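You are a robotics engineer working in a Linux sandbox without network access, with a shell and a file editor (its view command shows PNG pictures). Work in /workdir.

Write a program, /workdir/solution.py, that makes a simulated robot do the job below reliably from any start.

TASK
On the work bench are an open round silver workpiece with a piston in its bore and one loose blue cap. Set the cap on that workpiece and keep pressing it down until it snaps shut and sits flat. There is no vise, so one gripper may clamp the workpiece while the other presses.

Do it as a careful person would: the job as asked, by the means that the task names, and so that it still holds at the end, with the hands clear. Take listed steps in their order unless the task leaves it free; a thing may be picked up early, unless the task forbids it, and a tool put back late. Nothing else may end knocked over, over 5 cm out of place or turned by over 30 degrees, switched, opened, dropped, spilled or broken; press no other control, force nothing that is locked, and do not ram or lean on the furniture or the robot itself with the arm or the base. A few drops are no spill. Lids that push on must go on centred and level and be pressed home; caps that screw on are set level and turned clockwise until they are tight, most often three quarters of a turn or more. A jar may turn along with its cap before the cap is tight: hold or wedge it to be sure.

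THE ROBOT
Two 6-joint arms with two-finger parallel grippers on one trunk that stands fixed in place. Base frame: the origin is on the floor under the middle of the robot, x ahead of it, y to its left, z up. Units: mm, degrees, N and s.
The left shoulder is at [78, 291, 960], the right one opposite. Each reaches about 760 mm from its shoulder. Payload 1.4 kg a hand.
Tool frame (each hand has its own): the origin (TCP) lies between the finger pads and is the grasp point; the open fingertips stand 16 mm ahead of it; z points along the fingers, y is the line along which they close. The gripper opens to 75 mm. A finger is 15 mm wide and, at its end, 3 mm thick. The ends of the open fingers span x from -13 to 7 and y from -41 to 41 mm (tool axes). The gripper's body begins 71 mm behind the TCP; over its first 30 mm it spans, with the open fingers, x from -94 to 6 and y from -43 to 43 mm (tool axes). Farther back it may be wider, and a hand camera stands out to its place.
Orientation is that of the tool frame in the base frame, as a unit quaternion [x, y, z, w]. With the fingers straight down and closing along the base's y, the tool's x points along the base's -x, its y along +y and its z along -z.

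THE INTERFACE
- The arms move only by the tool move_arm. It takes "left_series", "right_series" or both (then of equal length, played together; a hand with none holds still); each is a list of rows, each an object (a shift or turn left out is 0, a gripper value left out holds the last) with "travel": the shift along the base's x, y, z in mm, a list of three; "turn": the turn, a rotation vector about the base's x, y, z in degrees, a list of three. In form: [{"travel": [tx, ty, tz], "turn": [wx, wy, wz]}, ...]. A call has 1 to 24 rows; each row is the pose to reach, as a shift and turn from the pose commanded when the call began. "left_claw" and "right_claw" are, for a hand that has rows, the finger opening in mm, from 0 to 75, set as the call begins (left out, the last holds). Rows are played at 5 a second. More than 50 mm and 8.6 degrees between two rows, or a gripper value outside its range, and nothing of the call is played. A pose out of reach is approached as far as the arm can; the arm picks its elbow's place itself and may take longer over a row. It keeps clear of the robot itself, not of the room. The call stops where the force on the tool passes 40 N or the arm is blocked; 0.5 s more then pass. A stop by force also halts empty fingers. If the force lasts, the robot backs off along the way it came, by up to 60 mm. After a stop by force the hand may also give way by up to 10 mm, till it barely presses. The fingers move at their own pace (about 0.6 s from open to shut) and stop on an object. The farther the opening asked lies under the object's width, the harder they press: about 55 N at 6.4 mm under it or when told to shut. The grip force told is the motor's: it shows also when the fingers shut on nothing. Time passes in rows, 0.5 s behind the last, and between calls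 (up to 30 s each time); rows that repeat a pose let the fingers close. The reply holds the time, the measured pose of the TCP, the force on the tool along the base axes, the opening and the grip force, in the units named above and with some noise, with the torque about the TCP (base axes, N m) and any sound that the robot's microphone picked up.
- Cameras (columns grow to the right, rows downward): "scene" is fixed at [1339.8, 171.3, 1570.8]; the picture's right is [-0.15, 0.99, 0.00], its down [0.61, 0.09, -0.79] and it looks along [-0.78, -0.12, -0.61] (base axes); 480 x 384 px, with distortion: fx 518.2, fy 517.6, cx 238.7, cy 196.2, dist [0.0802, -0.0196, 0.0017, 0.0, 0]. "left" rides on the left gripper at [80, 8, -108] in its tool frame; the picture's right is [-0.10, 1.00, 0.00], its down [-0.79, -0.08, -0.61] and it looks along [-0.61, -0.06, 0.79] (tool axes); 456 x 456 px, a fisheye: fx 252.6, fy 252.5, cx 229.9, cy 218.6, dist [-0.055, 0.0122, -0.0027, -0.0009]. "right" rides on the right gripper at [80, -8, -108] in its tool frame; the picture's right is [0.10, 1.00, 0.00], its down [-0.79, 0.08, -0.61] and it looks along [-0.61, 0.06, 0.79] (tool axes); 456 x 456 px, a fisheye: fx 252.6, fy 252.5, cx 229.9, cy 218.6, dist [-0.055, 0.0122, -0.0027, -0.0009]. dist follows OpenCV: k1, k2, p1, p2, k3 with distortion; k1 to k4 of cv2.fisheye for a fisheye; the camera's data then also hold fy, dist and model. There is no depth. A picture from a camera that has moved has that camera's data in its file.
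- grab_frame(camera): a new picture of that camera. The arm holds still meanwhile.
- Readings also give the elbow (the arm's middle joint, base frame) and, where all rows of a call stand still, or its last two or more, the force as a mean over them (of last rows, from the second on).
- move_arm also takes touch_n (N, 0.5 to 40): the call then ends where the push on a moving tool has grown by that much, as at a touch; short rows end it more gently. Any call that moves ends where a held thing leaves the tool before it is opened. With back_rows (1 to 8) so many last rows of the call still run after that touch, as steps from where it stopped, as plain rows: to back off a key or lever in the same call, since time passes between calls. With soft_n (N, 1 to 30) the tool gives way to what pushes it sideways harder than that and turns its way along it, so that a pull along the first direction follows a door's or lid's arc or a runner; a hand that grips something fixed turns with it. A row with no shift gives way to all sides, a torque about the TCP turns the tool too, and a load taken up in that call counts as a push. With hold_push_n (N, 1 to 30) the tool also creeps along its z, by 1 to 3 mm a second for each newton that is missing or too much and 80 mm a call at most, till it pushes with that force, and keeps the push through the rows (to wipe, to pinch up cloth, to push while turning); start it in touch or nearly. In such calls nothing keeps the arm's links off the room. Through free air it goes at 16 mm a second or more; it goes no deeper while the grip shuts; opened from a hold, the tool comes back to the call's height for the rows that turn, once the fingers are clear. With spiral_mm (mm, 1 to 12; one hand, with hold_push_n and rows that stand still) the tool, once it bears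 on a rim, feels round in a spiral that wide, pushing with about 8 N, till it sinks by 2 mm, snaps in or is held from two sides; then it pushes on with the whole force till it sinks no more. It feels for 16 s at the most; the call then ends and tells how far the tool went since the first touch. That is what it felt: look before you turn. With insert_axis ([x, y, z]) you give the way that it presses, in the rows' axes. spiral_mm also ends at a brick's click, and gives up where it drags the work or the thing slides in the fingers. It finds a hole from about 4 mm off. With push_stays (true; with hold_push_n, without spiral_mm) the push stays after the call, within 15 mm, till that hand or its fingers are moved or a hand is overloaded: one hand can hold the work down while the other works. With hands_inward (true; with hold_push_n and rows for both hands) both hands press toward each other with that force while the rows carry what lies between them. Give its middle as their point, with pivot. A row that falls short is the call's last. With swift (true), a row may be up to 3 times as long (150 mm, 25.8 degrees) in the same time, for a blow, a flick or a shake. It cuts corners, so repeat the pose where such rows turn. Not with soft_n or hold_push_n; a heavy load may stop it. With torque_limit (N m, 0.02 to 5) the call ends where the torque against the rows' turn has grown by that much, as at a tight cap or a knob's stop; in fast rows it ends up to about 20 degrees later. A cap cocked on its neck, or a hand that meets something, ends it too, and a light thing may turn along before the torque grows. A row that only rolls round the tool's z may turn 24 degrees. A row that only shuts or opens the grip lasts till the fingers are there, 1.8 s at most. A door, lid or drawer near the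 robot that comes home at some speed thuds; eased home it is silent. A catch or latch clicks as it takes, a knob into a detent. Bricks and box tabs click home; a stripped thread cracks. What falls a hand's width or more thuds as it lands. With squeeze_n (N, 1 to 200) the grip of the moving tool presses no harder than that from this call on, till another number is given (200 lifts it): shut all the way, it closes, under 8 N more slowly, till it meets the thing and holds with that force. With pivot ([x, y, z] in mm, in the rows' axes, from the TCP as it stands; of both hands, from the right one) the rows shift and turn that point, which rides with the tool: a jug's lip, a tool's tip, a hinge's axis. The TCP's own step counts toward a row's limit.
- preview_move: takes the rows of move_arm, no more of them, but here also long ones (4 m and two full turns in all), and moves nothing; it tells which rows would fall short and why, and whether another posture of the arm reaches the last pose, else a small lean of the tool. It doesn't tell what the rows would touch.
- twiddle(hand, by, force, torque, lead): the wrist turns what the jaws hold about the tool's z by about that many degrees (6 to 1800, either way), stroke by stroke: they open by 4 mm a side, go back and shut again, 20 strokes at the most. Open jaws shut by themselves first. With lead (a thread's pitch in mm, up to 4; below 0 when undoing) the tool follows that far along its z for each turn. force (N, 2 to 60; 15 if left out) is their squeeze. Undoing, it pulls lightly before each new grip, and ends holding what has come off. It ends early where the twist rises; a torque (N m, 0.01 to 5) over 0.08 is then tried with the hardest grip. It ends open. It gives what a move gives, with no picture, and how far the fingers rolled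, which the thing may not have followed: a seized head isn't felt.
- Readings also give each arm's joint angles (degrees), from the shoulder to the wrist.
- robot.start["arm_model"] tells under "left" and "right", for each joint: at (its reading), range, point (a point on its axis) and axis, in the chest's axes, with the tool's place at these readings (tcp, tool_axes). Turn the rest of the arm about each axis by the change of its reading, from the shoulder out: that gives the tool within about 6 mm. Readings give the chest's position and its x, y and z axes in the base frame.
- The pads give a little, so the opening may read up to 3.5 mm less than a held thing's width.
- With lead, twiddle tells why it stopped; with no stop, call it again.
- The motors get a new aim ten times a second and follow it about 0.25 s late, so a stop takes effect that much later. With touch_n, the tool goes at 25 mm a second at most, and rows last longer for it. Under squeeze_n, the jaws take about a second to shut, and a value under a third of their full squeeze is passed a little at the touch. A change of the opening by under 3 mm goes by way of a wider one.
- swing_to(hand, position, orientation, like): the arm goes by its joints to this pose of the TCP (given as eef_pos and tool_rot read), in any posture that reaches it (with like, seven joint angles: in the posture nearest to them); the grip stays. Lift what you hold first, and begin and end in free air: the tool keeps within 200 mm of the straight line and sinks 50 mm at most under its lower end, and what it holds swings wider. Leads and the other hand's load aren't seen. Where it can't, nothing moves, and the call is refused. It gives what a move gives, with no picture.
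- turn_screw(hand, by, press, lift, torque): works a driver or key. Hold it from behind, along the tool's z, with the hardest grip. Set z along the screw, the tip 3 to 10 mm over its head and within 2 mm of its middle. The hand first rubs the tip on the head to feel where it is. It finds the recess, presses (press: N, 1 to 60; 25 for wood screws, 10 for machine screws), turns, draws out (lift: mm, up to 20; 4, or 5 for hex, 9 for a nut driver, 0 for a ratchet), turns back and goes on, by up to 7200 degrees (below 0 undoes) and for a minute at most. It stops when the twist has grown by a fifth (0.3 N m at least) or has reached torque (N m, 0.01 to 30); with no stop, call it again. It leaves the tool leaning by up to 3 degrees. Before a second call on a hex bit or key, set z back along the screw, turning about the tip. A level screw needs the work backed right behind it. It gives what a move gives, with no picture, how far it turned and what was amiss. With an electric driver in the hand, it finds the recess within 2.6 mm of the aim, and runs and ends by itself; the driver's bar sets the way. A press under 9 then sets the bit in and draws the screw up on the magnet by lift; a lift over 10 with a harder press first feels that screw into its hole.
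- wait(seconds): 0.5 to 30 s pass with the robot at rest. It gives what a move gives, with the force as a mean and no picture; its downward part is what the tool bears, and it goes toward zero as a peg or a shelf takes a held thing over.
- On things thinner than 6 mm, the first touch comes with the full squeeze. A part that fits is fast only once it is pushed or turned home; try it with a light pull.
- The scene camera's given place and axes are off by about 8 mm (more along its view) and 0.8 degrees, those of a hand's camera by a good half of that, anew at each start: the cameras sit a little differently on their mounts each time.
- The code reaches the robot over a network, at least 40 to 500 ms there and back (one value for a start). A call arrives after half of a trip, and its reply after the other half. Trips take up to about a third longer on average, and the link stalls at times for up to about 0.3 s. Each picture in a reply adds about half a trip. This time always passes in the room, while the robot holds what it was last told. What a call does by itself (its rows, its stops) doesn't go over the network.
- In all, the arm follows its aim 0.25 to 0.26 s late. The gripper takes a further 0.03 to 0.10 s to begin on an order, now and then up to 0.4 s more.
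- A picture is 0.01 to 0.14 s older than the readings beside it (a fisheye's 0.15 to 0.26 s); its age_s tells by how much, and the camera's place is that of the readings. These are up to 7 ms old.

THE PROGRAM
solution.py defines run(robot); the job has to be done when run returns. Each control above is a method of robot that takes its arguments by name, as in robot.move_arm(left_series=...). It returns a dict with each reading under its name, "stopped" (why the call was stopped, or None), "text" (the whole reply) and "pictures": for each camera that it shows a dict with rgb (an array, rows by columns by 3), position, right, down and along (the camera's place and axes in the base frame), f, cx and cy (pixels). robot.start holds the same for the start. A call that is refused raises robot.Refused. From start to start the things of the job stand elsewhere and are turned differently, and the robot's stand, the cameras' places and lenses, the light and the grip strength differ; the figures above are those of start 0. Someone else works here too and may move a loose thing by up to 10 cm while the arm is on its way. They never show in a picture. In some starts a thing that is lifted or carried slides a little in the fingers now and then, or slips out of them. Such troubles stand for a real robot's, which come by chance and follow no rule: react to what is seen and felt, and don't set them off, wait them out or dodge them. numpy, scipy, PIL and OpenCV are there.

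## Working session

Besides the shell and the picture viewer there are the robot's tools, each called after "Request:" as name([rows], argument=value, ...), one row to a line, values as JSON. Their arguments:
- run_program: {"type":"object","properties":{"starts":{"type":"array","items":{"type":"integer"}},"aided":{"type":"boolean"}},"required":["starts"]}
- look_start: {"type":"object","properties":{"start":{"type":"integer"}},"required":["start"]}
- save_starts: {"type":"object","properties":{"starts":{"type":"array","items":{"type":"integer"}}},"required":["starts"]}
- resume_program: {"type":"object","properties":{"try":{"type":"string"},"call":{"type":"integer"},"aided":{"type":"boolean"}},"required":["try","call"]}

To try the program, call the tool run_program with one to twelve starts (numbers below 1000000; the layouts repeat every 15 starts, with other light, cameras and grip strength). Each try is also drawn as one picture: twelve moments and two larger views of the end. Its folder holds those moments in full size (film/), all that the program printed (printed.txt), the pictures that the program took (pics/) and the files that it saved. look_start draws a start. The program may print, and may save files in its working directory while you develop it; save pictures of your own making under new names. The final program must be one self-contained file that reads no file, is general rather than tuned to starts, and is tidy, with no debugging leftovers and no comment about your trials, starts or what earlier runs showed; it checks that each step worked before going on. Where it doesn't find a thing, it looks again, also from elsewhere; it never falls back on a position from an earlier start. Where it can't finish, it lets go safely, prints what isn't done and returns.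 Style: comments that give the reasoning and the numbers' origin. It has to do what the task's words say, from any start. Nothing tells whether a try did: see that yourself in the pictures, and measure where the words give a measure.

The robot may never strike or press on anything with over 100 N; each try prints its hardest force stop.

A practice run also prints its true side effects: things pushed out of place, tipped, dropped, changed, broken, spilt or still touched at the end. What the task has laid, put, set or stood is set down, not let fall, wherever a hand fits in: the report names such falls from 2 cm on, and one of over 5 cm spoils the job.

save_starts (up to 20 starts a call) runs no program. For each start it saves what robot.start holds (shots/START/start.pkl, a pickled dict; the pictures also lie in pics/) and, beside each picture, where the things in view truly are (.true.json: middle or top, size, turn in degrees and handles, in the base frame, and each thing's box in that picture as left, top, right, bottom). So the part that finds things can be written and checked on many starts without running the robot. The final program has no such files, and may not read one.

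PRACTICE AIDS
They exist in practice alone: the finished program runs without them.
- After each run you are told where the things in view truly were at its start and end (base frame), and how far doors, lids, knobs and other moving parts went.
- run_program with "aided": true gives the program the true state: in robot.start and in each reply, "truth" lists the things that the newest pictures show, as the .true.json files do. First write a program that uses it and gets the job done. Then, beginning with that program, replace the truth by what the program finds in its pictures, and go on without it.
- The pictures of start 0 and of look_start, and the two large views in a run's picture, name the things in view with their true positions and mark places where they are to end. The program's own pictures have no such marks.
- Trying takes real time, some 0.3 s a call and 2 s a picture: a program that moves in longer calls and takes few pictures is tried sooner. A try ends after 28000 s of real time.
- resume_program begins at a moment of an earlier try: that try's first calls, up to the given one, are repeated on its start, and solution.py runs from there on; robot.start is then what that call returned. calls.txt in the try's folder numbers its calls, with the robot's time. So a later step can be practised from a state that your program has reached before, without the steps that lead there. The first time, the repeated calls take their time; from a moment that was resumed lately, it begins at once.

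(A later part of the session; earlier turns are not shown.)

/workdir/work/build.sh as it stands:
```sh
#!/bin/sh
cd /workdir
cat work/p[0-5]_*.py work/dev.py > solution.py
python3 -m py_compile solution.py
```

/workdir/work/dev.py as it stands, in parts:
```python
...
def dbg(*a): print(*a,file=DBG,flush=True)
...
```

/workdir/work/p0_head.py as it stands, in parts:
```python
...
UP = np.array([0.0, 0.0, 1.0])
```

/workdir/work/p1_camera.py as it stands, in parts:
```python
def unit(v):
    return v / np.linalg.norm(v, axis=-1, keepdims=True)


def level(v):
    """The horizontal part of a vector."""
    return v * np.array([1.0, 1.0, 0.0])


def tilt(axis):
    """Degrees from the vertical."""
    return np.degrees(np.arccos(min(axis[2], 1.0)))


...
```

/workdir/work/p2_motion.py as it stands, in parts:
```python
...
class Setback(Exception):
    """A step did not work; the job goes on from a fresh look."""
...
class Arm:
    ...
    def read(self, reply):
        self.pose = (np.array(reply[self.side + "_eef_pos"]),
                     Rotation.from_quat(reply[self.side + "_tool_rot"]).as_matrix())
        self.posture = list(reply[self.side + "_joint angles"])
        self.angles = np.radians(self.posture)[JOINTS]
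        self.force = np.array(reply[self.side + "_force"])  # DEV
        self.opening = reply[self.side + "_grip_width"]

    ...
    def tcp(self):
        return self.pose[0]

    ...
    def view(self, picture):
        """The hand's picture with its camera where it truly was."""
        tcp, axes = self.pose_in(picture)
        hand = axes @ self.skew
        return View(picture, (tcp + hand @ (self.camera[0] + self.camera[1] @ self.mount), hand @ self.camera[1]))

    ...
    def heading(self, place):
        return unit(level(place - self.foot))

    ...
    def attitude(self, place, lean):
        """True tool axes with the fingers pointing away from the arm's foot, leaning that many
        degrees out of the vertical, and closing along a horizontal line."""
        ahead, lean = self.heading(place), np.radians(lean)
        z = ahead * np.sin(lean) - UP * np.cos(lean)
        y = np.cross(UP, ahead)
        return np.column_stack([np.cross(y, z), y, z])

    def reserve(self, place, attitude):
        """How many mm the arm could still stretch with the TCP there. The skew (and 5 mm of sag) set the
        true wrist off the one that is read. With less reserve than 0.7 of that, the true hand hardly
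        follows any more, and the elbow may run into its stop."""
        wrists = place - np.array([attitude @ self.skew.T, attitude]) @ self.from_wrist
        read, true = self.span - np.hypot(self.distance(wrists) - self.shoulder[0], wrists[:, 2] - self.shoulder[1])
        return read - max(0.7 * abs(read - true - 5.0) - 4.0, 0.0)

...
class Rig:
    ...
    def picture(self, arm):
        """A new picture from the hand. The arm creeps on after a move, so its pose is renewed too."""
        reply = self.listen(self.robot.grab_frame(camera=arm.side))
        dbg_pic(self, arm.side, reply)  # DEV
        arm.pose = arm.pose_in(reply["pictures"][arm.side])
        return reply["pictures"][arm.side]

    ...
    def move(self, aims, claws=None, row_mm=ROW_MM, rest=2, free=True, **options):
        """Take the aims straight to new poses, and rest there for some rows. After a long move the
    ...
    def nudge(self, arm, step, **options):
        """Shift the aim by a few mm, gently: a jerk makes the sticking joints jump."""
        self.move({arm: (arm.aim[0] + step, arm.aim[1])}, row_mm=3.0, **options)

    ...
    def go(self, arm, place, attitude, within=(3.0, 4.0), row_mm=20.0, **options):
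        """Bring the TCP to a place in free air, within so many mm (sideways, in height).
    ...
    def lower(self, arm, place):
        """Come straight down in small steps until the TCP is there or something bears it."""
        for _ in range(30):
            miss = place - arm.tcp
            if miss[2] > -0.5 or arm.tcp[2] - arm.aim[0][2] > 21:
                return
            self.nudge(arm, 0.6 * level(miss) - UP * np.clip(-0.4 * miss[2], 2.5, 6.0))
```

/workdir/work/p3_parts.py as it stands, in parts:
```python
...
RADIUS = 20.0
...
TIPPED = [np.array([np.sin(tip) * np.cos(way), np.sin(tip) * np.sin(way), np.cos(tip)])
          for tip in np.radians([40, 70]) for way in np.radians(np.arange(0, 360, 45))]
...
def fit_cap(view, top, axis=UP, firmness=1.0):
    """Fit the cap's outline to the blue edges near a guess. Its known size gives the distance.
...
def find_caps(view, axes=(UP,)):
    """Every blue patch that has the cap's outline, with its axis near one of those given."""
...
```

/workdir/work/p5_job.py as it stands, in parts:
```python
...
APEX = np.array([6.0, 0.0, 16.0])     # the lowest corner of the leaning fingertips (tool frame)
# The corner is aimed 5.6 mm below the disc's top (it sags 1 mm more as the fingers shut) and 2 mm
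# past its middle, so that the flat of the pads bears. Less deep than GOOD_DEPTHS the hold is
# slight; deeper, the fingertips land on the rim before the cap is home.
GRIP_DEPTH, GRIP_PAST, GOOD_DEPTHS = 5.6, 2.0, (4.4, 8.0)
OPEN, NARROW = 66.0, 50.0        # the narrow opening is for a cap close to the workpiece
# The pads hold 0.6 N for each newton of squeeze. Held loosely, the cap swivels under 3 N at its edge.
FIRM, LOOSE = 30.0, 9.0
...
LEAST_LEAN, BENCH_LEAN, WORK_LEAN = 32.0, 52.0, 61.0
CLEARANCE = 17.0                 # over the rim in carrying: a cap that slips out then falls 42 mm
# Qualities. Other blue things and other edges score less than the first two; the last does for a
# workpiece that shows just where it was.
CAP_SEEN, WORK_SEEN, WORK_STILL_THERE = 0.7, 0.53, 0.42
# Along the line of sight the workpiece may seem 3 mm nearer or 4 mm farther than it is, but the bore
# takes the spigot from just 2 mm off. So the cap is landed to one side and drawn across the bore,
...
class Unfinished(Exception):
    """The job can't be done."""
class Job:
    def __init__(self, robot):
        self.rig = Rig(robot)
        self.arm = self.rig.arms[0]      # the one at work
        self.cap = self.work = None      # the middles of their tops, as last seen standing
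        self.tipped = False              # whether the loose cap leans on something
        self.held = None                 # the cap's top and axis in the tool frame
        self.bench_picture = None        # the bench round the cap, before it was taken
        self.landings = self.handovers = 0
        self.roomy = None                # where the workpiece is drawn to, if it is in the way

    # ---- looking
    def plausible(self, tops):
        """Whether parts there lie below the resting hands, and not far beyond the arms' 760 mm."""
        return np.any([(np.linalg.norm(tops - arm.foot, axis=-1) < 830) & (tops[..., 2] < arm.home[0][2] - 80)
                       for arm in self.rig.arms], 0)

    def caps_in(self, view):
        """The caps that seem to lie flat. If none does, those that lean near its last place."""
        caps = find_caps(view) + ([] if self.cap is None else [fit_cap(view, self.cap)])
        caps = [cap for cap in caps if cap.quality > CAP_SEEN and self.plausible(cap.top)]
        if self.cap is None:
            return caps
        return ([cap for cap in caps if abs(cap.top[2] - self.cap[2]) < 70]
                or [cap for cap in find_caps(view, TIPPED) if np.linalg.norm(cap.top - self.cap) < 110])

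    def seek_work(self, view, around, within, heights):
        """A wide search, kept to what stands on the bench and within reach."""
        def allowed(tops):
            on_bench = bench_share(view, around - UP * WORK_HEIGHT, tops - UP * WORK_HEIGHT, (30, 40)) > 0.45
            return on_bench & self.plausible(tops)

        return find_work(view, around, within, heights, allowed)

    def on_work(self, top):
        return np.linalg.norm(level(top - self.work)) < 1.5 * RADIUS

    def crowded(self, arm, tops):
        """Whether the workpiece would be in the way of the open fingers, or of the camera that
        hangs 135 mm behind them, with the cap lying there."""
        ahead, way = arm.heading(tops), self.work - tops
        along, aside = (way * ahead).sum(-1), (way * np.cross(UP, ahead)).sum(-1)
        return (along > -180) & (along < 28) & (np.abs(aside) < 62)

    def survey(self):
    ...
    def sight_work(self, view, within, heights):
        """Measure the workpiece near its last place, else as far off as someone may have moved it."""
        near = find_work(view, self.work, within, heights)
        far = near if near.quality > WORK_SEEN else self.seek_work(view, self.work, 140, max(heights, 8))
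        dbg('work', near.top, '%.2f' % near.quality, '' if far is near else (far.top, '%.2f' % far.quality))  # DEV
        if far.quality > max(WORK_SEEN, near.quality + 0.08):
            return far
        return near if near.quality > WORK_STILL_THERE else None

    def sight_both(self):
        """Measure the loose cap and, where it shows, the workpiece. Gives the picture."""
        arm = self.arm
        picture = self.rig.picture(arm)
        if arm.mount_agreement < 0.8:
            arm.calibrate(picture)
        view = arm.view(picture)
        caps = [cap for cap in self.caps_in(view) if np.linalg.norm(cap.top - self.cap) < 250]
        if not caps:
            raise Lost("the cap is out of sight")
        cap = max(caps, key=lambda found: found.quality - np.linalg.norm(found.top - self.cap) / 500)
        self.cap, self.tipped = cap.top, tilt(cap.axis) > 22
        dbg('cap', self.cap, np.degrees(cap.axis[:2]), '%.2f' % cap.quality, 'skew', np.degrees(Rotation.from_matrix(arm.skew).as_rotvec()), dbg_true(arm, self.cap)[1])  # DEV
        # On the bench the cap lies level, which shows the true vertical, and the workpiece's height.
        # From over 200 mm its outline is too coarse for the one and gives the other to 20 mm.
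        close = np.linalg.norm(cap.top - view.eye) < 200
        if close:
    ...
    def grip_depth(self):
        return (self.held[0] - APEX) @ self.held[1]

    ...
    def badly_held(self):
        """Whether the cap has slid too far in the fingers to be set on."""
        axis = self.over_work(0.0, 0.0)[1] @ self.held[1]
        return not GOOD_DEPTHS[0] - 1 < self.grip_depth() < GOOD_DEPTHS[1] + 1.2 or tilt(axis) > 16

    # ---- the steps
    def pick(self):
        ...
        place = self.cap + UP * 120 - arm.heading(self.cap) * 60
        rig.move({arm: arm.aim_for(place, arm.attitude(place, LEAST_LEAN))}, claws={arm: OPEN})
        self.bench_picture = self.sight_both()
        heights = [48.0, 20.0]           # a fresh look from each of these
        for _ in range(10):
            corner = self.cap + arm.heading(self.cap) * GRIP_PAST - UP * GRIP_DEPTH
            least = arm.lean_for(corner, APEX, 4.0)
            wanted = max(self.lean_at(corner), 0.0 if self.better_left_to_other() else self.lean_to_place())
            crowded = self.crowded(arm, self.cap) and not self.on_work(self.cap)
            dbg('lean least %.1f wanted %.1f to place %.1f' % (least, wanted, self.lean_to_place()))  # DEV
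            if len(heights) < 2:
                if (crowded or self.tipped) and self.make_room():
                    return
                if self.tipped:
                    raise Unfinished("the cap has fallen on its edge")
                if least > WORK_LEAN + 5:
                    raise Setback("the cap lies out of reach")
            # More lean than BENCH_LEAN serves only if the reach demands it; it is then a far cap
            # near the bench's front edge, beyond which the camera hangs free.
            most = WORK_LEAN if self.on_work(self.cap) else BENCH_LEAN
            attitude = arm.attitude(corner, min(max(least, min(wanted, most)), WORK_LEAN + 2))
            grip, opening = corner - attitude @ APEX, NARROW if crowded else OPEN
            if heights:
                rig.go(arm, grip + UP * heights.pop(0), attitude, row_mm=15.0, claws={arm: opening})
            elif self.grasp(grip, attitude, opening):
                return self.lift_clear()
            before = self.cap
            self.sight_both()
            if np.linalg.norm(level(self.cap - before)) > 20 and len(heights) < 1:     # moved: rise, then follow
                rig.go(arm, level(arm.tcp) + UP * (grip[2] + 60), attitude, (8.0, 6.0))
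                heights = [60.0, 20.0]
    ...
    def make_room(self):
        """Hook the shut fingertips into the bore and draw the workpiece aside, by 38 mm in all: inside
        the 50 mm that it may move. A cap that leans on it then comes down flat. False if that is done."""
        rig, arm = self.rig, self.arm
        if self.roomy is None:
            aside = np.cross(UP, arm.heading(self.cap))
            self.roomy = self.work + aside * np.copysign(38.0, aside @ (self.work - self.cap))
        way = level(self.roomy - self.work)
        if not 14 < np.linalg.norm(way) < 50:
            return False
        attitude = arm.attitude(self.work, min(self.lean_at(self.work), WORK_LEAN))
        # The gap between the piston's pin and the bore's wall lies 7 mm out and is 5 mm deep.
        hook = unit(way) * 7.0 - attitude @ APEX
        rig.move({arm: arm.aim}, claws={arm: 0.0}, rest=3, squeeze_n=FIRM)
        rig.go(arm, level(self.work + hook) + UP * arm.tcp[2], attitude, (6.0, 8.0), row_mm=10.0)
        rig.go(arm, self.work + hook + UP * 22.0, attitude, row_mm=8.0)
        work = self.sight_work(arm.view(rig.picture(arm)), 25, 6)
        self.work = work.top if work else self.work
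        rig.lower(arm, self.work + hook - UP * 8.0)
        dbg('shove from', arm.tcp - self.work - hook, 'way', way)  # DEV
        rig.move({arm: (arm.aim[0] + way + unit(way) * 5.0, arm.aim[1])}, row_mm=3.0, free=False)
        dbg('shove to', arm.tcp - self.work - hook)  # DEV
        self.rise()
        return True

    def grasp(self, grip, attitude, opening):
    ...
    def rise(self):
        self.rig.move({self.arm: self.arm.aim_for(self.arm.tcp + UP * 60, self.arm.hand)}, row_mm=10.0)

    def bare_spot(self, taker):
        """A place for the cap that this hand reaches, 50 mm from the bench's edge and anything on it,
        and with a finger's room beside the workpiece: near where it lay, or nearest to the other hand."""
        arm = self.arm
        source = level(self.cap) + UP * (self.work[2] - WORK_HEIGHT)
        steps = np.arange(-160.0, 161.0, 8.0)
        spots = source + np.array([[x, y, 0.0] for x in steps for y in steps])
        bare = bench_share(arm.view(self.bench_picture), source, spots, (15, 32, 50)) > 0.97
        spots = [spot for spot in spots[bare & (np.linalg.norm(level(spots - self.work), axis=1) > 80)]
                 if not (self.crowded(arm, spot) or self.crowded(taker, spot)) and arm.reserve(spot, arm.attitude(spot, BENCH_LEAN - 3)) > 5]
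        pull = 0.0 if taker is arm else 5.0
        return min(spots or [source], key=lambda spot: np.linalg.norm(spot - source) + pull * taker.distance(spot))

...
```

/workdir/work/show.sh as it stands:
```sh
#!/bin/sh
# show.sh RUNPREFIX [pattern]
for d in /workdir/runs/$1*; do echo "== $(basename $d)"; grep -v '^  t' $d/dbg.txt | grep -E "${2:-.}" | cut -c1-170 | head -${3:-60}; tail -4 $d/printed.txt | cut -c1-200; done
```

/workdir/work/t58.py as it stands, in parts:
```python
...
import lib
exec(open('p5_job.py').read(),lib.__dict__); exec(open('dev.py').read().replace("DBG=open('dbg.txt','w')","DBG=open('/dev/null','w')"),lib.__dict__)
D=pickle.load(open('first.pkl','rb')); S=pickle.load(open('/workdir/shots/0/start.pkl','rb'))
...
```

```bash
cd /workdir/work; python3 - <<'E'
s=open('p5_job.py').read()
def rep(a,b):
    global s
    assert s.count(a)==1,(s.count(a),a)
    s=s.replace(a,b)
rep('''# The corner is aimed 5.6 mm below the disc's top (it sags 1 mm more as the fingers shut) and 2 mm
# past its middle, so that the flat of the pads bears. Less deep than GOOD_DEPTHS the hold is
# slight; deeper, the fingertips land on the rim before the cap is home.
GRIP_DEPTH, GRIP_PAST, GOOD_DEPTHS = 5.6, 2.0, (4.4, 8.0)
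OPEN, NARROW = 66.0, 50.0        # the narrow opening is for a cap close to the workpiece
''','''# The corner is aimed 6 mm below the disc's top (it sags 1 mm more as the fingers shut) and just
# past its middle, where the pads touch it. Less deep than GOOD_DEPTHS the hold is slight; deeper,
# the fingertips land on the rim before the cap is home.
GRIP_DEPTH, GRIP_PAST, GOOD_DEPTHS = 6.0, 0.5, (5.2, 8.4)
# Two openings, and how far aside each needs the workpiece: half of it, a finger, and the radius.
OPEN, NARROW, ROOM, LEAST_ROOM = 66.0, 50.0, 62.0, 52.0
''')
rep('''# Qualities. Other blue things and other edges score less than the first two; the last does for a
# workpiece that shows just where it was.
CAP_SEEN, WORK_SEEN, WORK_STILL_THERE = 0.7, 0.53, 0.42
''','''# Qualities of a fit. The cap scores about 1 and other blue things up to 0.8; the workpiece scores
# 0.55 to 0.8 and other edges up to 0.6. Less will do for a part that shows about where it was.
CAP_SURE, CAP_SEEN = 0.88, 0.7
WORK_SURE, WORK_SEEN, WORK_STILL_THERE = 0.65, 0.53, 0.42
NEARBY = 110.0                   # someone may move a part by 100 mm
''')
rep('''        caps = find_caps(view) + ([] if self.cap is None else [fit_cap(view, self.cap)])
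        caps = [cap for cap in caps if cap.quality > CAP_SEEN and self.plausible(cap.top)]
        if self.cap is None:
            return caps
        return ([cap for cap in caps if abs(cap.top[2] - self.cap[2]) < 70]
                or [cap for cap in find_caps(view, TIPPED) if np.linalg.norm(cap.top - self.cap) < 110])
''','''        def near(cap):
            return np.linalg.norm(cap.top - self.cap) < NEARBY

        caps = [cap for cap in find_caps(view) if self.plausible(cap.top)]
        if self.cap is None:
            return [cap for cap in caps if cap.quality > CAP_SURE]
        return ([cap for cap in caps + [fit_cap(view, self.cap)]
                 if cap.quality > (CAP_SEEN if near(cap) else CAP_SURE) and abs(cap.top[2] - self.cap[2]) < 70]
                or [cap for cap in find_caps(view, TIPPED) if near(cap)])
''')
rep('''    def crowded(self, arm, tops):
        """Whether the workpiece would be in the way of the open fingers, or of the camera that
        hangs 135 mm behind them, with the cap lying there."""
        ahead, way = arm.heading(tops), self.work - tops
        along, aside = (way * ahead).sum(-1), (way * np.cross(UP, ahead)).sum(-1)
        return (along > -180) & (along < 28) & (np.abs(aside) < 62)
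''','''    def room(self, arm, top):
        """How far aside the workpiece stands from the fingers that take a cap there, or from the
        camera that hangs 135 mm behind them."""
        ahead, way = arm.heading(top), self.work - top
        return abs(way @ np.cross(UP, ahead)) if -180 < way @ ahead < 28 else np.inf
''')
rep('''        far = near if near.quality > WORK_SEEN else self.seek_work(view, self.work, 140, max(heights, 8))
''','''        far = near if near.quality > WORK_SURE else self.seek_work(view, self.work, NEARBY + 30, max(heights, 8))
''')
rep('''        caps = [cap for cap in self.caps_in(view) if np.linalg.norm(cap.top - self.cap) < 250]
''','''        caps = [cap for cap in self.caps_in(view) if np.linalg.norm(cap.top - self.cap) < 2 * NEARBY]
''')
rep('''        return not GOOD_DEPTHS[0] - 1 < self.grip_depth() < GOOD_DEPTHS[1] + 1.2 or tilt(axis) > 16
''','''        return not GOOD_DEPTHS[0] - 1.7 < self.grip_depth() < GOOD_DEPTHS[1] + 0.9 or tilt(axis) > 16
''')
rep('''            crowded = self.crowded(arm, self.cap) and not self.on_work(self.cap)
''','''            room = np.inf if self.on_work(self.cap) else self.room(arm, self.cap)
''')
rep('''                if (crowded or self.tipped) and self.make_room():
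                    return
                if self.tipped:
                    raise Unfinished("the cap has fallen on its edge")
                if least > WORK_LEAN + 5:
                    raise Setback("the cap lies out of reach")
''','''                if least > WORK_LEAN + 5:
                    raise Setback("the cap lies out of reach")
                leaning = self.tipped and np.linalg.norm(self.cap - self.work) < 3 * RADIUS
                if (room < LEAST_ROOM or leaning) and self.make_room():
                    return
                if self.tipped:
                    raise Unfinished("the cap has fallen on its edge")
''')
rep('''NARROW if crowded else OPEN''','''NARROW if room < ROOM else OPEN''')
rep('''        rig.move({arm: arm.aim}, claws={arm: 0.0}, rest=3, squeeze_n=FIRM)
        rig.go(arm, level(self.work + hook) + UP * arm.tcp[2], attitude, (6.0, 8.0), row_mm=10.0)
        rig.go(arm, self.work + hook + UP * 22.0, attitude, row_mm=8.0)
        work = self.sight_work(arm.view(rig.picture(arm)), 25, 6)
        self.work = work.top if work else self.work
        rig.lower(arm, self.work + hook - UP * 8.0)
''','''        high = self.work + hook + UP * 45.0          # the arm may sag by 20 mm as it crosses over
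        rig.go(arm, level(arm.tcp) + UP * high[2], attitude, (8.0, 6.0), row_mm=10.0)
        rig.move({arm: arm.aim}, claws={arm: 0.0}, rest=3, squeeze_n=FIRM)
        for height in (45.0, 20.0):
            rig.go(arm, self.work + hook + UP * height, attitude, row_mm=8.0)
            work = self.sight_work(arm.view(rig.picture(arm)), 30, 6)
            self.work = work.top if work else self.work
        rig.go(arm, self.work + hook + UP * 12.0, attitude, (1.5, 3.0), row_mm=5.0)
        rig.lower(arm, self.work + hook - UP * 8.0)
''')
rep('''        spots = [spot for spot in spots[bare & (np.linalg.norm(level(spots - self.work), axis=1) > 80)]
                 if not (self.crowded(arm, spot) or self.crowded(taker, spot)) and arm.reserve(spot, arm.attitude(spot, BENCH_LEAN - 3)) > 5]
''','''        spots = [spot for spot in spots[bare & (np.linalg.norm(level(spots - self.work), axis=1) > 80)]
                 if min(self.room(arm, spot), self.room(taker, spot)) > ROOM + 13
                 and arm.reserve(spot, arm.attitude(spot, BENCH_LEAN - 3)) > 5]
''')
open('p5_job.py','w').write(s)
E
sh build.sh; grep -n "crowded" p5_job.py
```

```text
(no output)
```

```bash
cd /workdir/work; python3 - <<'E'
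s=open('p5_job.py').read()
def rep(a,b):
    global s
    assert s.count(a)==1,(s.count(a),a)
    s=s.replace(a,b)
rep('''        self.roomy = None                # where the workpiece is drawn to, if it is in the way
''','''        self.made_room = False           # whether the workpiece has been drawn aside
''')
rep('''                if (room < LEAST_ROOM or leaning) and self.make_room():
                    return
''','''                if (room < LEAST_ROOM or leaning) and not self.made_room:
                    return self.make_room()
''')
rep('''        """Hook the shut fingertips into the bore and draw the workpiece aside, by 38 mm in all: inside
        the 50 mm that it may move. A cap that leans on it then comes down flat. False if that is done."""
        rig, arm = self.rig, self.arm
        if self.roomy is None:
            aside = np.cross(UP, arm.heading(self.cap))
            self.roomy = self.work + aside * np.copysign(38.0, aside @ (self.work - self.cap))
        way = level(self.roomy - self.work)
        if not 14 < np.linalg.norm(way) < 50:
            return False
''','''        """Hook the shut fingertips into the bore and draw the workpiece aside, once, and by well under
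        the 50 mm that it may move. A cap that leans on it then comes down flat."""
        rig, arm = self.rig, self.arm
        way = np.cross(UP, arm.heading(self.cap))
        way = way * np.copysign(1.0, way @ (self.work - self.cap))
''')
rep('''        hook = unit(way) * 7.0 - attitude @ APEX
''','''        hook = way * 7.0 - attitude @ APEX
''')
rep('''        rig.move({arm: (arm.aim[0] + way + unit(way) * 5.0, arm.aim[1])}, row_mm=3.0, free=False)
''','''        self.made_room = True
        rig.nudge(arm, way * 42.0, free=False)        # the workpiece follows by about 35 mm
''')
rep('''        self.rise()
        return True
''','''        self.rise()
''')
open('p5_job.py','w').write(s)
E
sh build.sh
```

```text
(no output)
```

Request:
run_program(starts=[51,60,90,91,100,101,103,92], aided=true)

```text
start 51: the program ran to its end; ended at 106 s after 60 calls; force stops 0; side effects: none; picture: runs/050_start51/film.png
truly, at the start (base frame, mm): capped workpiece middle [566.0, 50.0, 797.0], turned -90.0 degrees; fitted piston middle [566.0, 50.0, 800.0], turned -170.0 degrees; cap middle [610.0, -80.0, 791.0], turned -90.0 degrees
truly, at the end (base frame, mm): capped workpiece middle [565.0, 50.0, 797.0], turned -89.0 degrees; cap middle [565.0, 50.0, 813.0], turned -78.0 degrees; fitted piston middle [564.0, 51.0, 800.0], turned -167.0 degrees
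truly, parts that move: kitchen scale tare button slides from 0 (shut) to 2 (open) mm: -0 at the start, -0 to -0 on the way, -0 at the end
Done: the cap has snapped shut and sits flat.

start 60: the program ran to its end; ended at 267 s after 130 calls; force stops 0; side effects: none; picture: runs/050_start60/film.png
truly, at the start (base frame, mm): capped workpiece middle [656.0, 100.0, 797.0], turned -90.0 degrees
truly, at the end (base frame, mm): capped workpiece middle [655.0, 102.0, 797.0], turned -90.0 degrees
truly, parts that move: kitchen scale tare button slides from 0 (shut) to 2 (open) mm: -0 at the start, -0 to -0 on the way, -0 at the end
Done: the cap has snapped shut and sits flat.

start 90: the program ran to its end; ended at 218 s after 126 calls; force stops 0; side effects: none; picture: runs/050_start90/film.png
truly, at the start (base frame, mm): capped workpiece middle [656.0, 100.0, 797.0], turned -90.0 degrees; fitted piston middle [656.0, 100.0, 800.0], turned -170.0 degrees
truly, at the end (base frame, mm): capped workpiece middle [655.0, 101.0, 797.0], turned -90.0 degrees; cap middle [655.0, 101.0, 813.0], turned -77.0 degrees
Done: the cap has snapped shut and sits flat.

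start 91: the program ran to its end; ended at 203 s after 103 calls; force stops 0; side effects: none; picture: runs/050_start91/film.png
truly, at the start (base frame, mm): capped workpiece middle [700.0, 78.0, 797.0], turned -90.0 degrees
truly, at the end (base frame, mm): capped workpiece middle [699.0, 79.0, 797.0], turned -90.0 degrees; cap middle [699.0, 79.0, 813.0], turned -74.0 degrees
Done: the cap has snapped shut and sits flat.

start 100: the program ran to its end; ended at 156 s after 79 calls; force stops 0; side effects: none; picture: runs/050_start100/film.png
truly, at the start (base frame, mm): capped workpiece middle [723.0, 0.0, 797.0], turned -90.0 degrees; cap middle [710.0, -130.0, 791.0], turned -90.0 degrees
truly, at the end (base frame, mm): capped workpiece middle [720.0, -1.0, 797.0], turned -90.0 degrees; cap middle [720.0, -1.0, 813.0], turned -79.0 degrees
Done: the cap has snapped shut and sits flat.

start 101: the program ran to its end; ended at 197 s after 96 calls; force stops 0; side effects: none; picture: runs/050_start101/film.png
truly, at the start (base frame, mm): capped workpiece middle [700.0, 92.0, 797.0], turned -90.0 degrees; cap middle [710.0, -80.0, 791.0], turned -90.0 degrees
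truly, at the end (base frame, mm): capped workpiece middle [700.0, 93.0, 797.0], turned -90.0 degrees; cap middle [700.0, 93.0, 813.0], turned -72.0 degrees
truly, parts that move: kitchen scale tare button slides from 0 (shut) to 2 (open) mm: -0 at the start, -0 to -0 on the way, -0 at the end
Done: the cap has snapped shut and sits flat.

start 103: the program ran to its end; ended at 184 s after 103 calls; force stops 0; side effects: none; picture: runs/050_start103/film.png
truly, at the start (base frame, mm): capped workpiece middle [683.0, 50.0, 797.0], turned -90.0 degrees; cap middle [660.0, -80.0, 791.0], turned -90.0 degrees
truly, at the end (base frame, mm): capped workpiece middle [683.0, 48.0, 797.0], turned -90.0 degrees; cap middle [683.0, 48.0, 813.0], turned -75.0 degrees
truly, parts that move: kitchen scale tare button slides from 0 (shut) to 2 (open) mm: -0 at the start, -0 to -0 on the way, -0 at the end; measure button slides from 0 (shut) to 4 (open) mm: -0 at the start, -0 to -0 on the way, -0 at the end
Done: the cap has snapped shut and sits flat.

start 92: the program ran to its end; ended at 104 s after 58 calls; force stops 0; side effects: none; picture: runs/050_start92/film.png
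truly, at the start (base frame, mm): capped workpiece middle [564.0, 0.0, 797.0], turned -90.0 degrees; cap middle [610.0, -130.0, 791.0], turned -90.0 degrees; fitted piston middle [564.0, 0.0, 800.0], turned -170.0 degrees
truly, at the end (base frame, mm): capped workpiece middle [561.0, -1.0, 797.0], turned -90.0 degrees; cap middle [561.0, -1.0, 813.0], turned -76.0 degrees; fitted piston middle [562.0, -1.0, 800.0], turned -169.0 degrees
truly, parts that move: kitchen scale tare button slides from 0 (shut) to 2 (open) mm: -0 at the start, -0 to -0 on the way, -0 at the end
Done: the cap has snapped shut and sits flat.
```

```bash
cd /workdir; for d in runs/050_*; do echo "== $d  grips $(grep -c '^grip miss' $d/dbg.txt) pics $(grep -o '\[pic' $d/dbg.txt | wc -l)"; grep -v '^  t' $d/dbg.txt | grep -E '!!|pressed|final|survey|shove|spot|gave up' | cut -c1-170; done
```

```text
== runs/050_start100  grips 1 pics 20
survey [ 716.9 -117.6  794.4] [(array([730.5,  19.9, 801.2]), 0.72), (array([738.2, -12.6, 810.7]), 0.71)]
!!  ['heard: snap']
pressed 13 True gap -3.0 tilt 5.0 [-4.1  1.8 -2.8] Fz 1.4 TRUE [ 0.  0. -3.] tilt 0 W [721.   0.]
[pic 19] final [724.4  -1.5 825.3] [0.3 0.6] 1.00 gap -0.1 3.24 TRUE [ 0.  0. -3.] tilt 0 W [720.  -1.]
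== runs/050_start101  grips 2 pics 17
survey [721.9 -72.4 798.5] [(array([ 611.5, -345. ,  791.9]), 0.4), (array([690.3,  98.2, 800.9]), 0.74)]
spot [642.2  34.1 790.6]
!!  ['heard: snap']
pressed 13 True gap 0.2 tilt 1.4 [ 1.  -0.5 -2.9] Fz 2.2 TRUE [ 0.  0. -3.] tilt 0 W [700.  93.]
[pic 16] final [706.9  92.  814. ] [0.9 0.2] 1.00 gap 0.2 2.57 TRUE [ 0.  0. -3.] tilt 0 W [700.  93.]
== runs/050_start103  grips 2 pics 19
survey [659.5 -87.5 774.1] [(array([681. ,  47.8, 777.1]), 0.61), (array([687.6,  34.6, 790. ]), 0.68)]
spot [607.1  79.3 771.8]
!!  ['heard: snap']
pressed 13 True gap 0.7 tilt 2.6 [-0.4 -0.7 -3.7] Fz 2.6 TRUE [ 0.  0. -3.] tilt 0 W [682.  48.]
pressed 18 True gap 0.4 tilt 1.7 [ 0.5 -0.7 -4.2] Fz 3.7 TRUE [ 0.  0. -3.] tilt 0 W [683.  48.]
[pic 18] final [689.6  48.  818.7] [0.9 0.2] 1.00 gap 0.1 2.96 TRUE [ 0.  0. -3.] tilt 0 W [683.  48.]
== runs/050_start51  grips 1 pics 15
survey [601.2 -89.4 774.4] [(array([558.8,  44.6, 785.4]), 0.79), (array([576. ,  40.6, 776.8]), 0.7)]
!!  ['heard: snap']
pressed 13 True gap -0.1 tilt 0.8 [-1.   0.3 -3.1] Fz 1.9 TRUE [ 0.  0. -3.] tilt 0 W [565.  51.]
[pic 14] final [573.2  44.3 803.5] [0.9 1.2] 1.00 gap 0.3 1.93 TRUE [ 0.  0. -3.] tilt 0 W [565.  50.]
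== runs/050_start60  grips 5 pics 23
survey [720.6 -28.3 777.8] [(array([674.7, 118.3, 775.3]), 0.58), (array([655.7,  93. , 803.1]), 0.65)]
go gave up [-0.2 -0.1  2.7]
spot [647.8  28.9 782.5]
!!  ['heard: snap']
pressed 13 True gap 0.3 tilt 1.8 [-1.1  0.7 -2.4] Fz 3.1 TRUE [ 0.  0. -3.] tilt 0 W [655. 102.]
[pic 22] final [660.6 104.1 817.7] [ 2.1 -0. ] 0.99 gap 0.5 1.79 TRUE [ 0.  0. -3.] tilt 0 W [655. 102.]
== runs/050_start90  grips 4 pics 22
survey [719.7 -31.5 779.9] [(array([658.2,  97. , 796.5]), 0.65), (array([654.3,  95.5, 802.8]), 0.68)]
spot [646.5  20.9 783.9]
!!  ['heard: snap']
pressed 13 True gap 0.2 tilt 1.6 [-1.3 -0.9 -3.3] Fz 2.1 TRUE [ 0.  0. -3.] tilt 0 W [655. 101.]
[pic 21] final [660.2 102.3 818. ] [1.9 0.2] 1.00 gap 0.4 1.79 TRUE [ 0.  0. -3.] tilt 0 W [655. 101.]
== runs/050_start91  grips 2 pics 17
survey [720.5 -75.5 789.2] [(array([ 606.6, -340.5,  791.2]), 0.4), (array([695.9,  72.1, 817.7]), 0.65)]
spot [644.1  15.6 786.1]
!!  ['heard: snap']
pressed 13 True gap 0.4 tilt 1.8 [ 1.6 -0.  -4.2] Fz 3.0 TRUE [ 0.  0. -3.] tilt 0 W [698.  80.]
[pic 16] final [701.8  78.5 823.6] [ 1.5 -0.4] 1.00 gap 0.2 1.90 TRUE [ 0.  0. -3.] tilt 0 W [699.  79.]
== runs/050_start92  grips 1 pics 13
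survey [ 622.5 -118.8  806.6] [(array([579.2,  19. , 807.2]), 0.8), (array([585.3, -15.3, 828.6]), 0.79)]
!!  ['heard: snap']
pressed 13 True gap 0.0 tilt 0.9 [-0.5  0.1 -1. ] Fz 2.1 TRUE [ 0.  0. -3.] tilt 0 W [562.   0.]
[pic 12] final [563.6  11.9 829. ] [-0.2  1.3] 1.00 gap -0.2 1.71 TRUE [ 0.  0. -3.] tilt 0 W [561.  -1.]
```

```bash
cd /workdir; sh work/show.sh 050_start60 'held|grip miss|sag|lean' 70
```

```text
== 050_start60
lean least 55.5 wanted 55.5 to place 62.0
lean least 54.0 wanted 54.5 to place 61.5
lean least 54.5 wanted 55.0 to place 61.5
grip miss [ 0.2  0.1 -2.7]
sag [-1.5 -0.8 -3.3]
[pic 5] held [-6.4 -0.2 12.1] [-0.4  1. ] 0.81 depth 12.3
lean least 54.5 wanted 55.0 to place 61.0
grip miss [-0.3  0.5 -1. ]
sag [-0.3  0.2 -1. ]
[pic 7] held [ 0.9 -0.1  9.2] [1.2 0.7] 0.85 depth 8.1
lean least 39.5 wanted 44.5 to place 41.0
lean least 38.5 wanted 43.5 to place 41.5
lean least 38.5 wanted 43.5 to place 40.5
grip miss [-0.1  0.6 -0.8]
sag [-1.4  1.2 -2.2]
[pic 11] held [-0.4 -0.2  6.4] [ 1.4 -0.8] 0.82 depth 11.3
lean least 38.5 wanted 43.5 to place 39.5
grip miss [-0.7  0.5  0.1]
sag [ 2.3 -1.1  3. ]
[pic 13] held [ 7.  -0.3  8.8] [ 1.1 -0.7] 0.93 depth 4.4
lean least 38.5 wanted 43.5 to place 40.0
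grip miss [ 0.7 -0.7  0.3]
sag [ 0.2 -0.7 -0.2]
[pic 15] held [ 3.  -0.2  8.7] [ 1.2 -0.5] 0.90 depth 7.3
[pic 16] held [ 1.7 -0.6 10.4] [ 0.7 -0.6] 0.93 depth 7.0
[pic 17] held [ 2.4 -0.5  9.4] [ 1.1 -0.7] 0.93 depth 7.2
[pic 18] held [ 2.4 -0.5  9.6] [ 0.1 -0.4] 0.85 depth 7.1
[pic 21] held [ 2.7 -0.3  9. ] [ 1.7 -0.4] 0.94 depth 7.3
Done: the cap has snapped shut and sits flat.
```

Request:
run_program(starts=[105,106,107,108,109,110,111,112,113,114,115,116], aided=true)

```text
start 105: the program ran to its end; ended at 188 s after 102 calls; force stops 0; side effects: none; picture: runs/051_start105/film.png
truly, at the start (base frame, mm): capped workpiece middle [656.0, 100.0, 797.0], turned -90.0 degrees; fitted piston middle [656.0, 100.0, 800.0], turned -170.0 degrees; cap middle [710.0, -30.0, 791.0], turned -90.0 degrees
truly, at the end (base frame, mm): capped workpiece middle [654.0, 102.0, 797.0], turned -90.0 degrees; cap middle [654.0, 102.0, 813.0], turned -77.0 degrees
Done: the cap has snapped shut and sits flat.

start 106: the program ran to its end; ended at 189 s after 102 calls; force stops 0; side effects: none; picture: runs/051_start106/film.png
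truly, at the start (base frame, mm): capped workpiece middle [700.0, 78.0, 797.0], turned -90.0 degrees
truly, at the end (base frame, mm): capped workpiece middle [698.0, 79.0, 797.0], turned -89.0 degrees
Done: the cap has snapped shut and sits flat.

start 107: the program ran to its end; ended at 97 s after 59 calls; force stops 0; side effects: none; picture: runs/051_start107/film.png
truly, at the start (base frame, mm): capped workpiece middle [564.0, 0.0, 797.0], turned -90.0 degrees; fitted piston middle [564.0, 0.0, 800.0], turned -170.0 degrees; cap middle [610.0, -130.0, 791.0], turned -90.0 degrees
truly, at the end (base frame, mm): capped workpiece middle [566.0, 2.0, 797.0], turned -90.0 degrees; cap middle [566.0, 2.0, 813.0], turned -76.0 degrees; fitted piston middle [565.0, 2.0, 800.0], turned -170.0 degrees
truly, parts that move: kitchen scale tare button slides from 0 (shut) to 2 (open) mm: -0 at the start, -0 to -0 on the way, -0 at the end
Done: the cap has snapped shut and sits flat.

start 108: the program ran to its end; ended at 125 s after 63 calls; force stops 0; side effects: none; picture: runs/051_start108/film.png
truly, at the start (base frame, mm): capped workpiece middle [573.0, 50.0, 797.0], turned -90.0 degrees; cap middle [610.0, -80.0, 791.0], turned -90.0 degrees; fitted piston middle [573.0, 50.0, 800.0], turned -170.0 degrees
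truly, at the end (base frame, mm): capped workpiece middle [579.0, 55.0, 797.0], turned -90.0 degrees; cap middle [579.0, 55.0, 813.0], turned -77.0 degrees; fitted piston middle [578.0, 55.0, 800.0], turned -168.0 degrees
truly, parts that move: kitchen scale tare button slides from 0 (shut) to 2 (open) mm: -0 at the start, -0 to -0 on the way, -0 at the end
Done: the cap has snapped shut and sits flat.

start 109: the program ran to its end; ended at 104 s after 62 calls; force stops 0; side effects: none; picture: runs/051_start109/film.png
truly, at the start (base frame, mm): capped workpiece middle [556.0, 50.0, 797.0], turned -90.0 degrees; fitted piston middle [556.0, 50.0, 800.0], turned -170.0 degrees; cap middle [610.0, -80.0, 791.0], turned -90.0 degrees
truly, at the end (base frame, mm): capped workpiece middle [558.0, 53.0, 797.0], turned -89.0 degrees; cap middle [558.0, 53.0, 813.0], turned -77.0 degrees; fitted piston middle [558.0, 53.0, 800.0], turned -168.0 degrees
truly, parts that move: kitchen scale tare button slides from 0 (shut) to 2 (open) mm: -0 at the start, -0 to -0 on the way, -0 at the end
Done: the cap has snapped shut and sits flat.

start 110: the program ran to its end; ended at 119 s after 58 calls; force stops 0; side effects: none; picture: runs/051_start110/film.png
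truly, at the start (base frame, mm): capped workpiece middle [672.0, 0.0, 797.0], turned -90.0 degrees; fitted piston middle [672.0, 0.0, 800.0], turned -170.0 degrees; cap middle [660.0, -130.0, 791.0], turned -90.0 degrees
truly, at the end (base frame, mm): capped workpiece middle [670.0, 0.0, 797.0], turned -89.0 degrees; cap middle [670.0, 0.0, 813.0], turned -79.0 degrees
truly, parts that move: kitchen scale tare button slides from 0 (shut) to 2 (open) mm: -0 at the start, -0 to -0 on the way, -0 at the end
Done: the cap has snapped shut and sits flat.

start 111: the program ran to its end; ended at 119 s after 62 calls; force stops 0; side effects: none; picture: runs/051_start111/film.png
truly, at the start (base frame, mm): capped workpiece middle [566.0, 50.0, 797.0], turned -90.0 degrees; fitted piston middle [566.0, 50.0, 800.0], turned -170.0 degrees; cap middle [610.0, -80.0, 791.0], turned -90.0 degrees
truly, at the end (base frame, mm): capped workpiece middle [565.0, 50.0, 797.0], turned -90.0 degrees; cap middle [565.0, 50.0, 813.0], turned -77.0 degrees; fitted piston middle [565.0, 50.0, 800.0], turned -169.0 degrees
truly, parts that move: kitchen scale tare button slides from 0 (shut) to 2 (open) mm: -0 at the start, -0 to -0 on the way, -0 at the end
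Done: the cap has snapped shut and sits flat.

start 112: the program ran to its end; ended at 137 s after 71 calls; force stops 0; side effects: none; picture: runs/051_start112/film.png
truly, at the start (base frame, mm): capped workpiece middle [621.0, 50.0, 797.0], turned -90.0 degrees; fitted piston middle [621.0, 50.0, 800.0], turned -170.0 degrees; cap middle [660.0, -80.0, 791.0], turned -90.0 degrees
truly, at the end (base frame, mm): capped workpiece middle [623.0, 51.0, 797.0], turned -91.0 degrees; cap middle [623.0, 51.0, 813.0], turned -78.0 degrees; fitted piston middle [623.0, 51.0, 800.0], turned -170.0 degrees
truly, parts that move: kitchen scale tare button slides from 0 (shut) to 2 (open) mm: -0 at the start, -0 to -0 on the way, -0 at the end
Done: the cap has snapped shut and sits flat.

start 113: the program ran to its end; ended at 110 s after 59 calls; force stops 0; side effects: none; picture: runs/051_start113/film.png
truly, at the start (base frame, mm): capped workpiece middle [603.0, 50.0, 797.0], turned -90.0 degrees; fitted piston middle [603.0, 50.0, 800.0], turned -170.0 degrees; cap middle [660.0, -80.0, 791.0], turned -90.0 degrees
truly, at the end (base frame, mm): capped workpiece middle [601.0, 49.0, 797.0], turned -91.0 degrees; cap middle [601.0, 49.0, 813.0], turned -78.0 degrees; fitted piston middle [601.0, 49.0, 800.0], turned -168.0 degrees
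truly, parts that move: kitchen scale tare button slides from 0 (shut) to 2 (open) mm: -0 at the start, -0 to -0 on the way, -0 at the end
Done: the cap has snapped shut and sits flat.

start 114: the program ran to its end; ended at 120 s after 76 calls; force stops 0; side effects: none; picture: runs/051_start114/film.png
truly, at the start (base frame, mm): capped workpiece middle [617.0, 0.0, 797.0], turned -90.0 degrees; fitted piston middle [617.0, 0.0, 800.0], turned -170.0 degrees; cap middle [660.0, -130.0, 791.0], turned -90.0 degrees
truly, at the end (base frame, mm): capped workpiece middle [615.0, 0.0, 797.0], turned -91.0 degrees; cap middle [615.0, 0.0, 813.0], turned -76.0 degrees; fitted piston middle [615.0, 0.0, 800.0], turned -170.0 degrees
truly, parts that move: kitchen scale tare button slides from 0 (shut) to 2 (open) mm: -0 at the start, -0 to -0 on the way, -0 at the end
Done: the cap has snapped shut and sits flat.

start 115: the program ran to its end; ended at 204 s after 111 calls; force stops 0; side effects: none; picture: runs/051_start115/film.png
truly, at the start (base frame, mm): capped workpiece middle [723.0, 0.0, 797.0], turned -90.0 degrees; cap middle [710.0, -130.0, 791.0], turned -90.0 degrees; fitted piston middle [723.0, 0.0, 800.0], turned -170.0 degrees
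truly, at the end (base frame, mm): capped workpiece middle [721.0, -1.0, 797.0], turned -89.0 degrees; cap middle [721.0, -1.0, 813.0], turned -79.0 degrees
truly, parts that move: kitchen scale tare button slides from 0 (shut) to 2 (open) mm: -0 at the start, -0 to -0 on the way, -0 at the end
Done: the cap has snapped shut and sits flat.

start 116: the program ran to its end; ended at 206 s after 109 calls; force stops 0; side effects: none; picture: runs/051_start116/film.png
truly, at the start (base frame, mm): capped workpiece middle [700.0, 92.0, 797.0], turned -90.0 degrees; cap middle [710.0, -80.0, 791.0], turned -90.0 degrees
truly, at the end (base frame, mm): capped workpiece middle [699.0, 94.0, 797.0], turned -90.0 degrees
Done: the cap has snapped shut and sits flat.
```

```bash
cd /workdir; cat > work/sum.sh <<'E'
#!/bin/sh
cd /workdir
for d in runs/$1*; do echo "== $(basename $d)  grips $(grep -c '^grip miss' $d/dbg.txt) landings $(grep -c 'landed' $d/dbg.txt) relay $(grep -c '^spot' $d/dbg.txt) presses $(grep -c '^pressed' $d/dbg.txt) | $(grep -o 'final.*' $d/dbg.txt | cut -d']' -f2- | cut -c1-70)"; grep -v '^  t' $d/dbg.txt | grep -E '!!|shove|gave up' | grep -v "heard: snap" | cut -c1-150; done
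E
sh work/sum.sh 051
```

```text
== 051_start105  grips 2 landings 1 relay 1 presses 1 |  [ 1.1 -0.1] 1.00 gap 0.1 1.93 TRUE [ 0.  0. -3.] tilt 0 W [654. 102.]
== 051_start106  grips 2 landings 1 relay 1 presses 1 |  [ 0.5 -0.2] 0.99 gap -0.1 2.64 TRUE [ 0.  0. -3.] tilt 0 W [698.  79.
== 051_start107  grips 1 landings 1 relay 0 presses 1 |  [0.1 1.7] 1.00 gap -0.3 1.74 TRUE [ 0.  0. -3.] tilt 0 W [566.   2.]
== 051_start108  grips 1 landings 1 relay 0 presses 1 |  [0.8 0.4] 1.00 gap 0.0 2.12 TRUE [ 0.  0. -3.] tilt 0 W [579.  55.]
== 051_start109  grips 1 landings 1 relay 0 presses 1 |  [0.5 0.5] 0.99 gap 0.0 1.72 TRUE [ 0.  0. -3.] tilt 0 W [558.  53.]
== 051_start110  grips 1 landings 1 relay 0 presses 1 |  [0.7 0.6] 1.00 gap 0.2 2.77 TRUE [ 0.  0. -3.] tilt 0 W [670.   0.]
== 051_start111  grips 1 landings 1 relay 0 presses 1 |  [1.1 0.7] 1.00 gap 0.2 2.19 TRUE [ 0.  0. -3.] tilt 0 W [565.  50.]
== 051_start112  grips 1 landings 1 relay 0 presses 1 |  [1. 1.] 1.00 gap 0.0 2.71 TRUE [ 0.  0. -3.] tilt 0 W [623.  51.]
== 051_start113  grips 1 landings 1 relay 0 presses 1 |  [0.3 0.7] 0.98 gap -0.2 2.90 TRUE [ 0.  0. -3.] tilt 0 W [601.  49.]
== 051_start114  grips 3 landings 1 relay 0 presses 1 |  [0.4 2.7] 1.00 gap 0.0 1.70 TRUE [ 0.  0. -3.] tilt 0 W [615.   0.]
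== 051_start115  grips 1 landings 2 relay 0 presses 2 |  [-0.   0.5] 1.00 gap 0.1 3.52 TRUE [ 0.  0. -3.] tilt 0 W [721.  -1.]
!! setback the cap has missed the bore
== 051_start116  grips 3 landings 1 relay 1 presses 1 |  [ 0.9 -0.8] 0.99 gap -0.2 4.32 TRUE [ 0.  0. -3.] tilt 0 W [699.  94.
```

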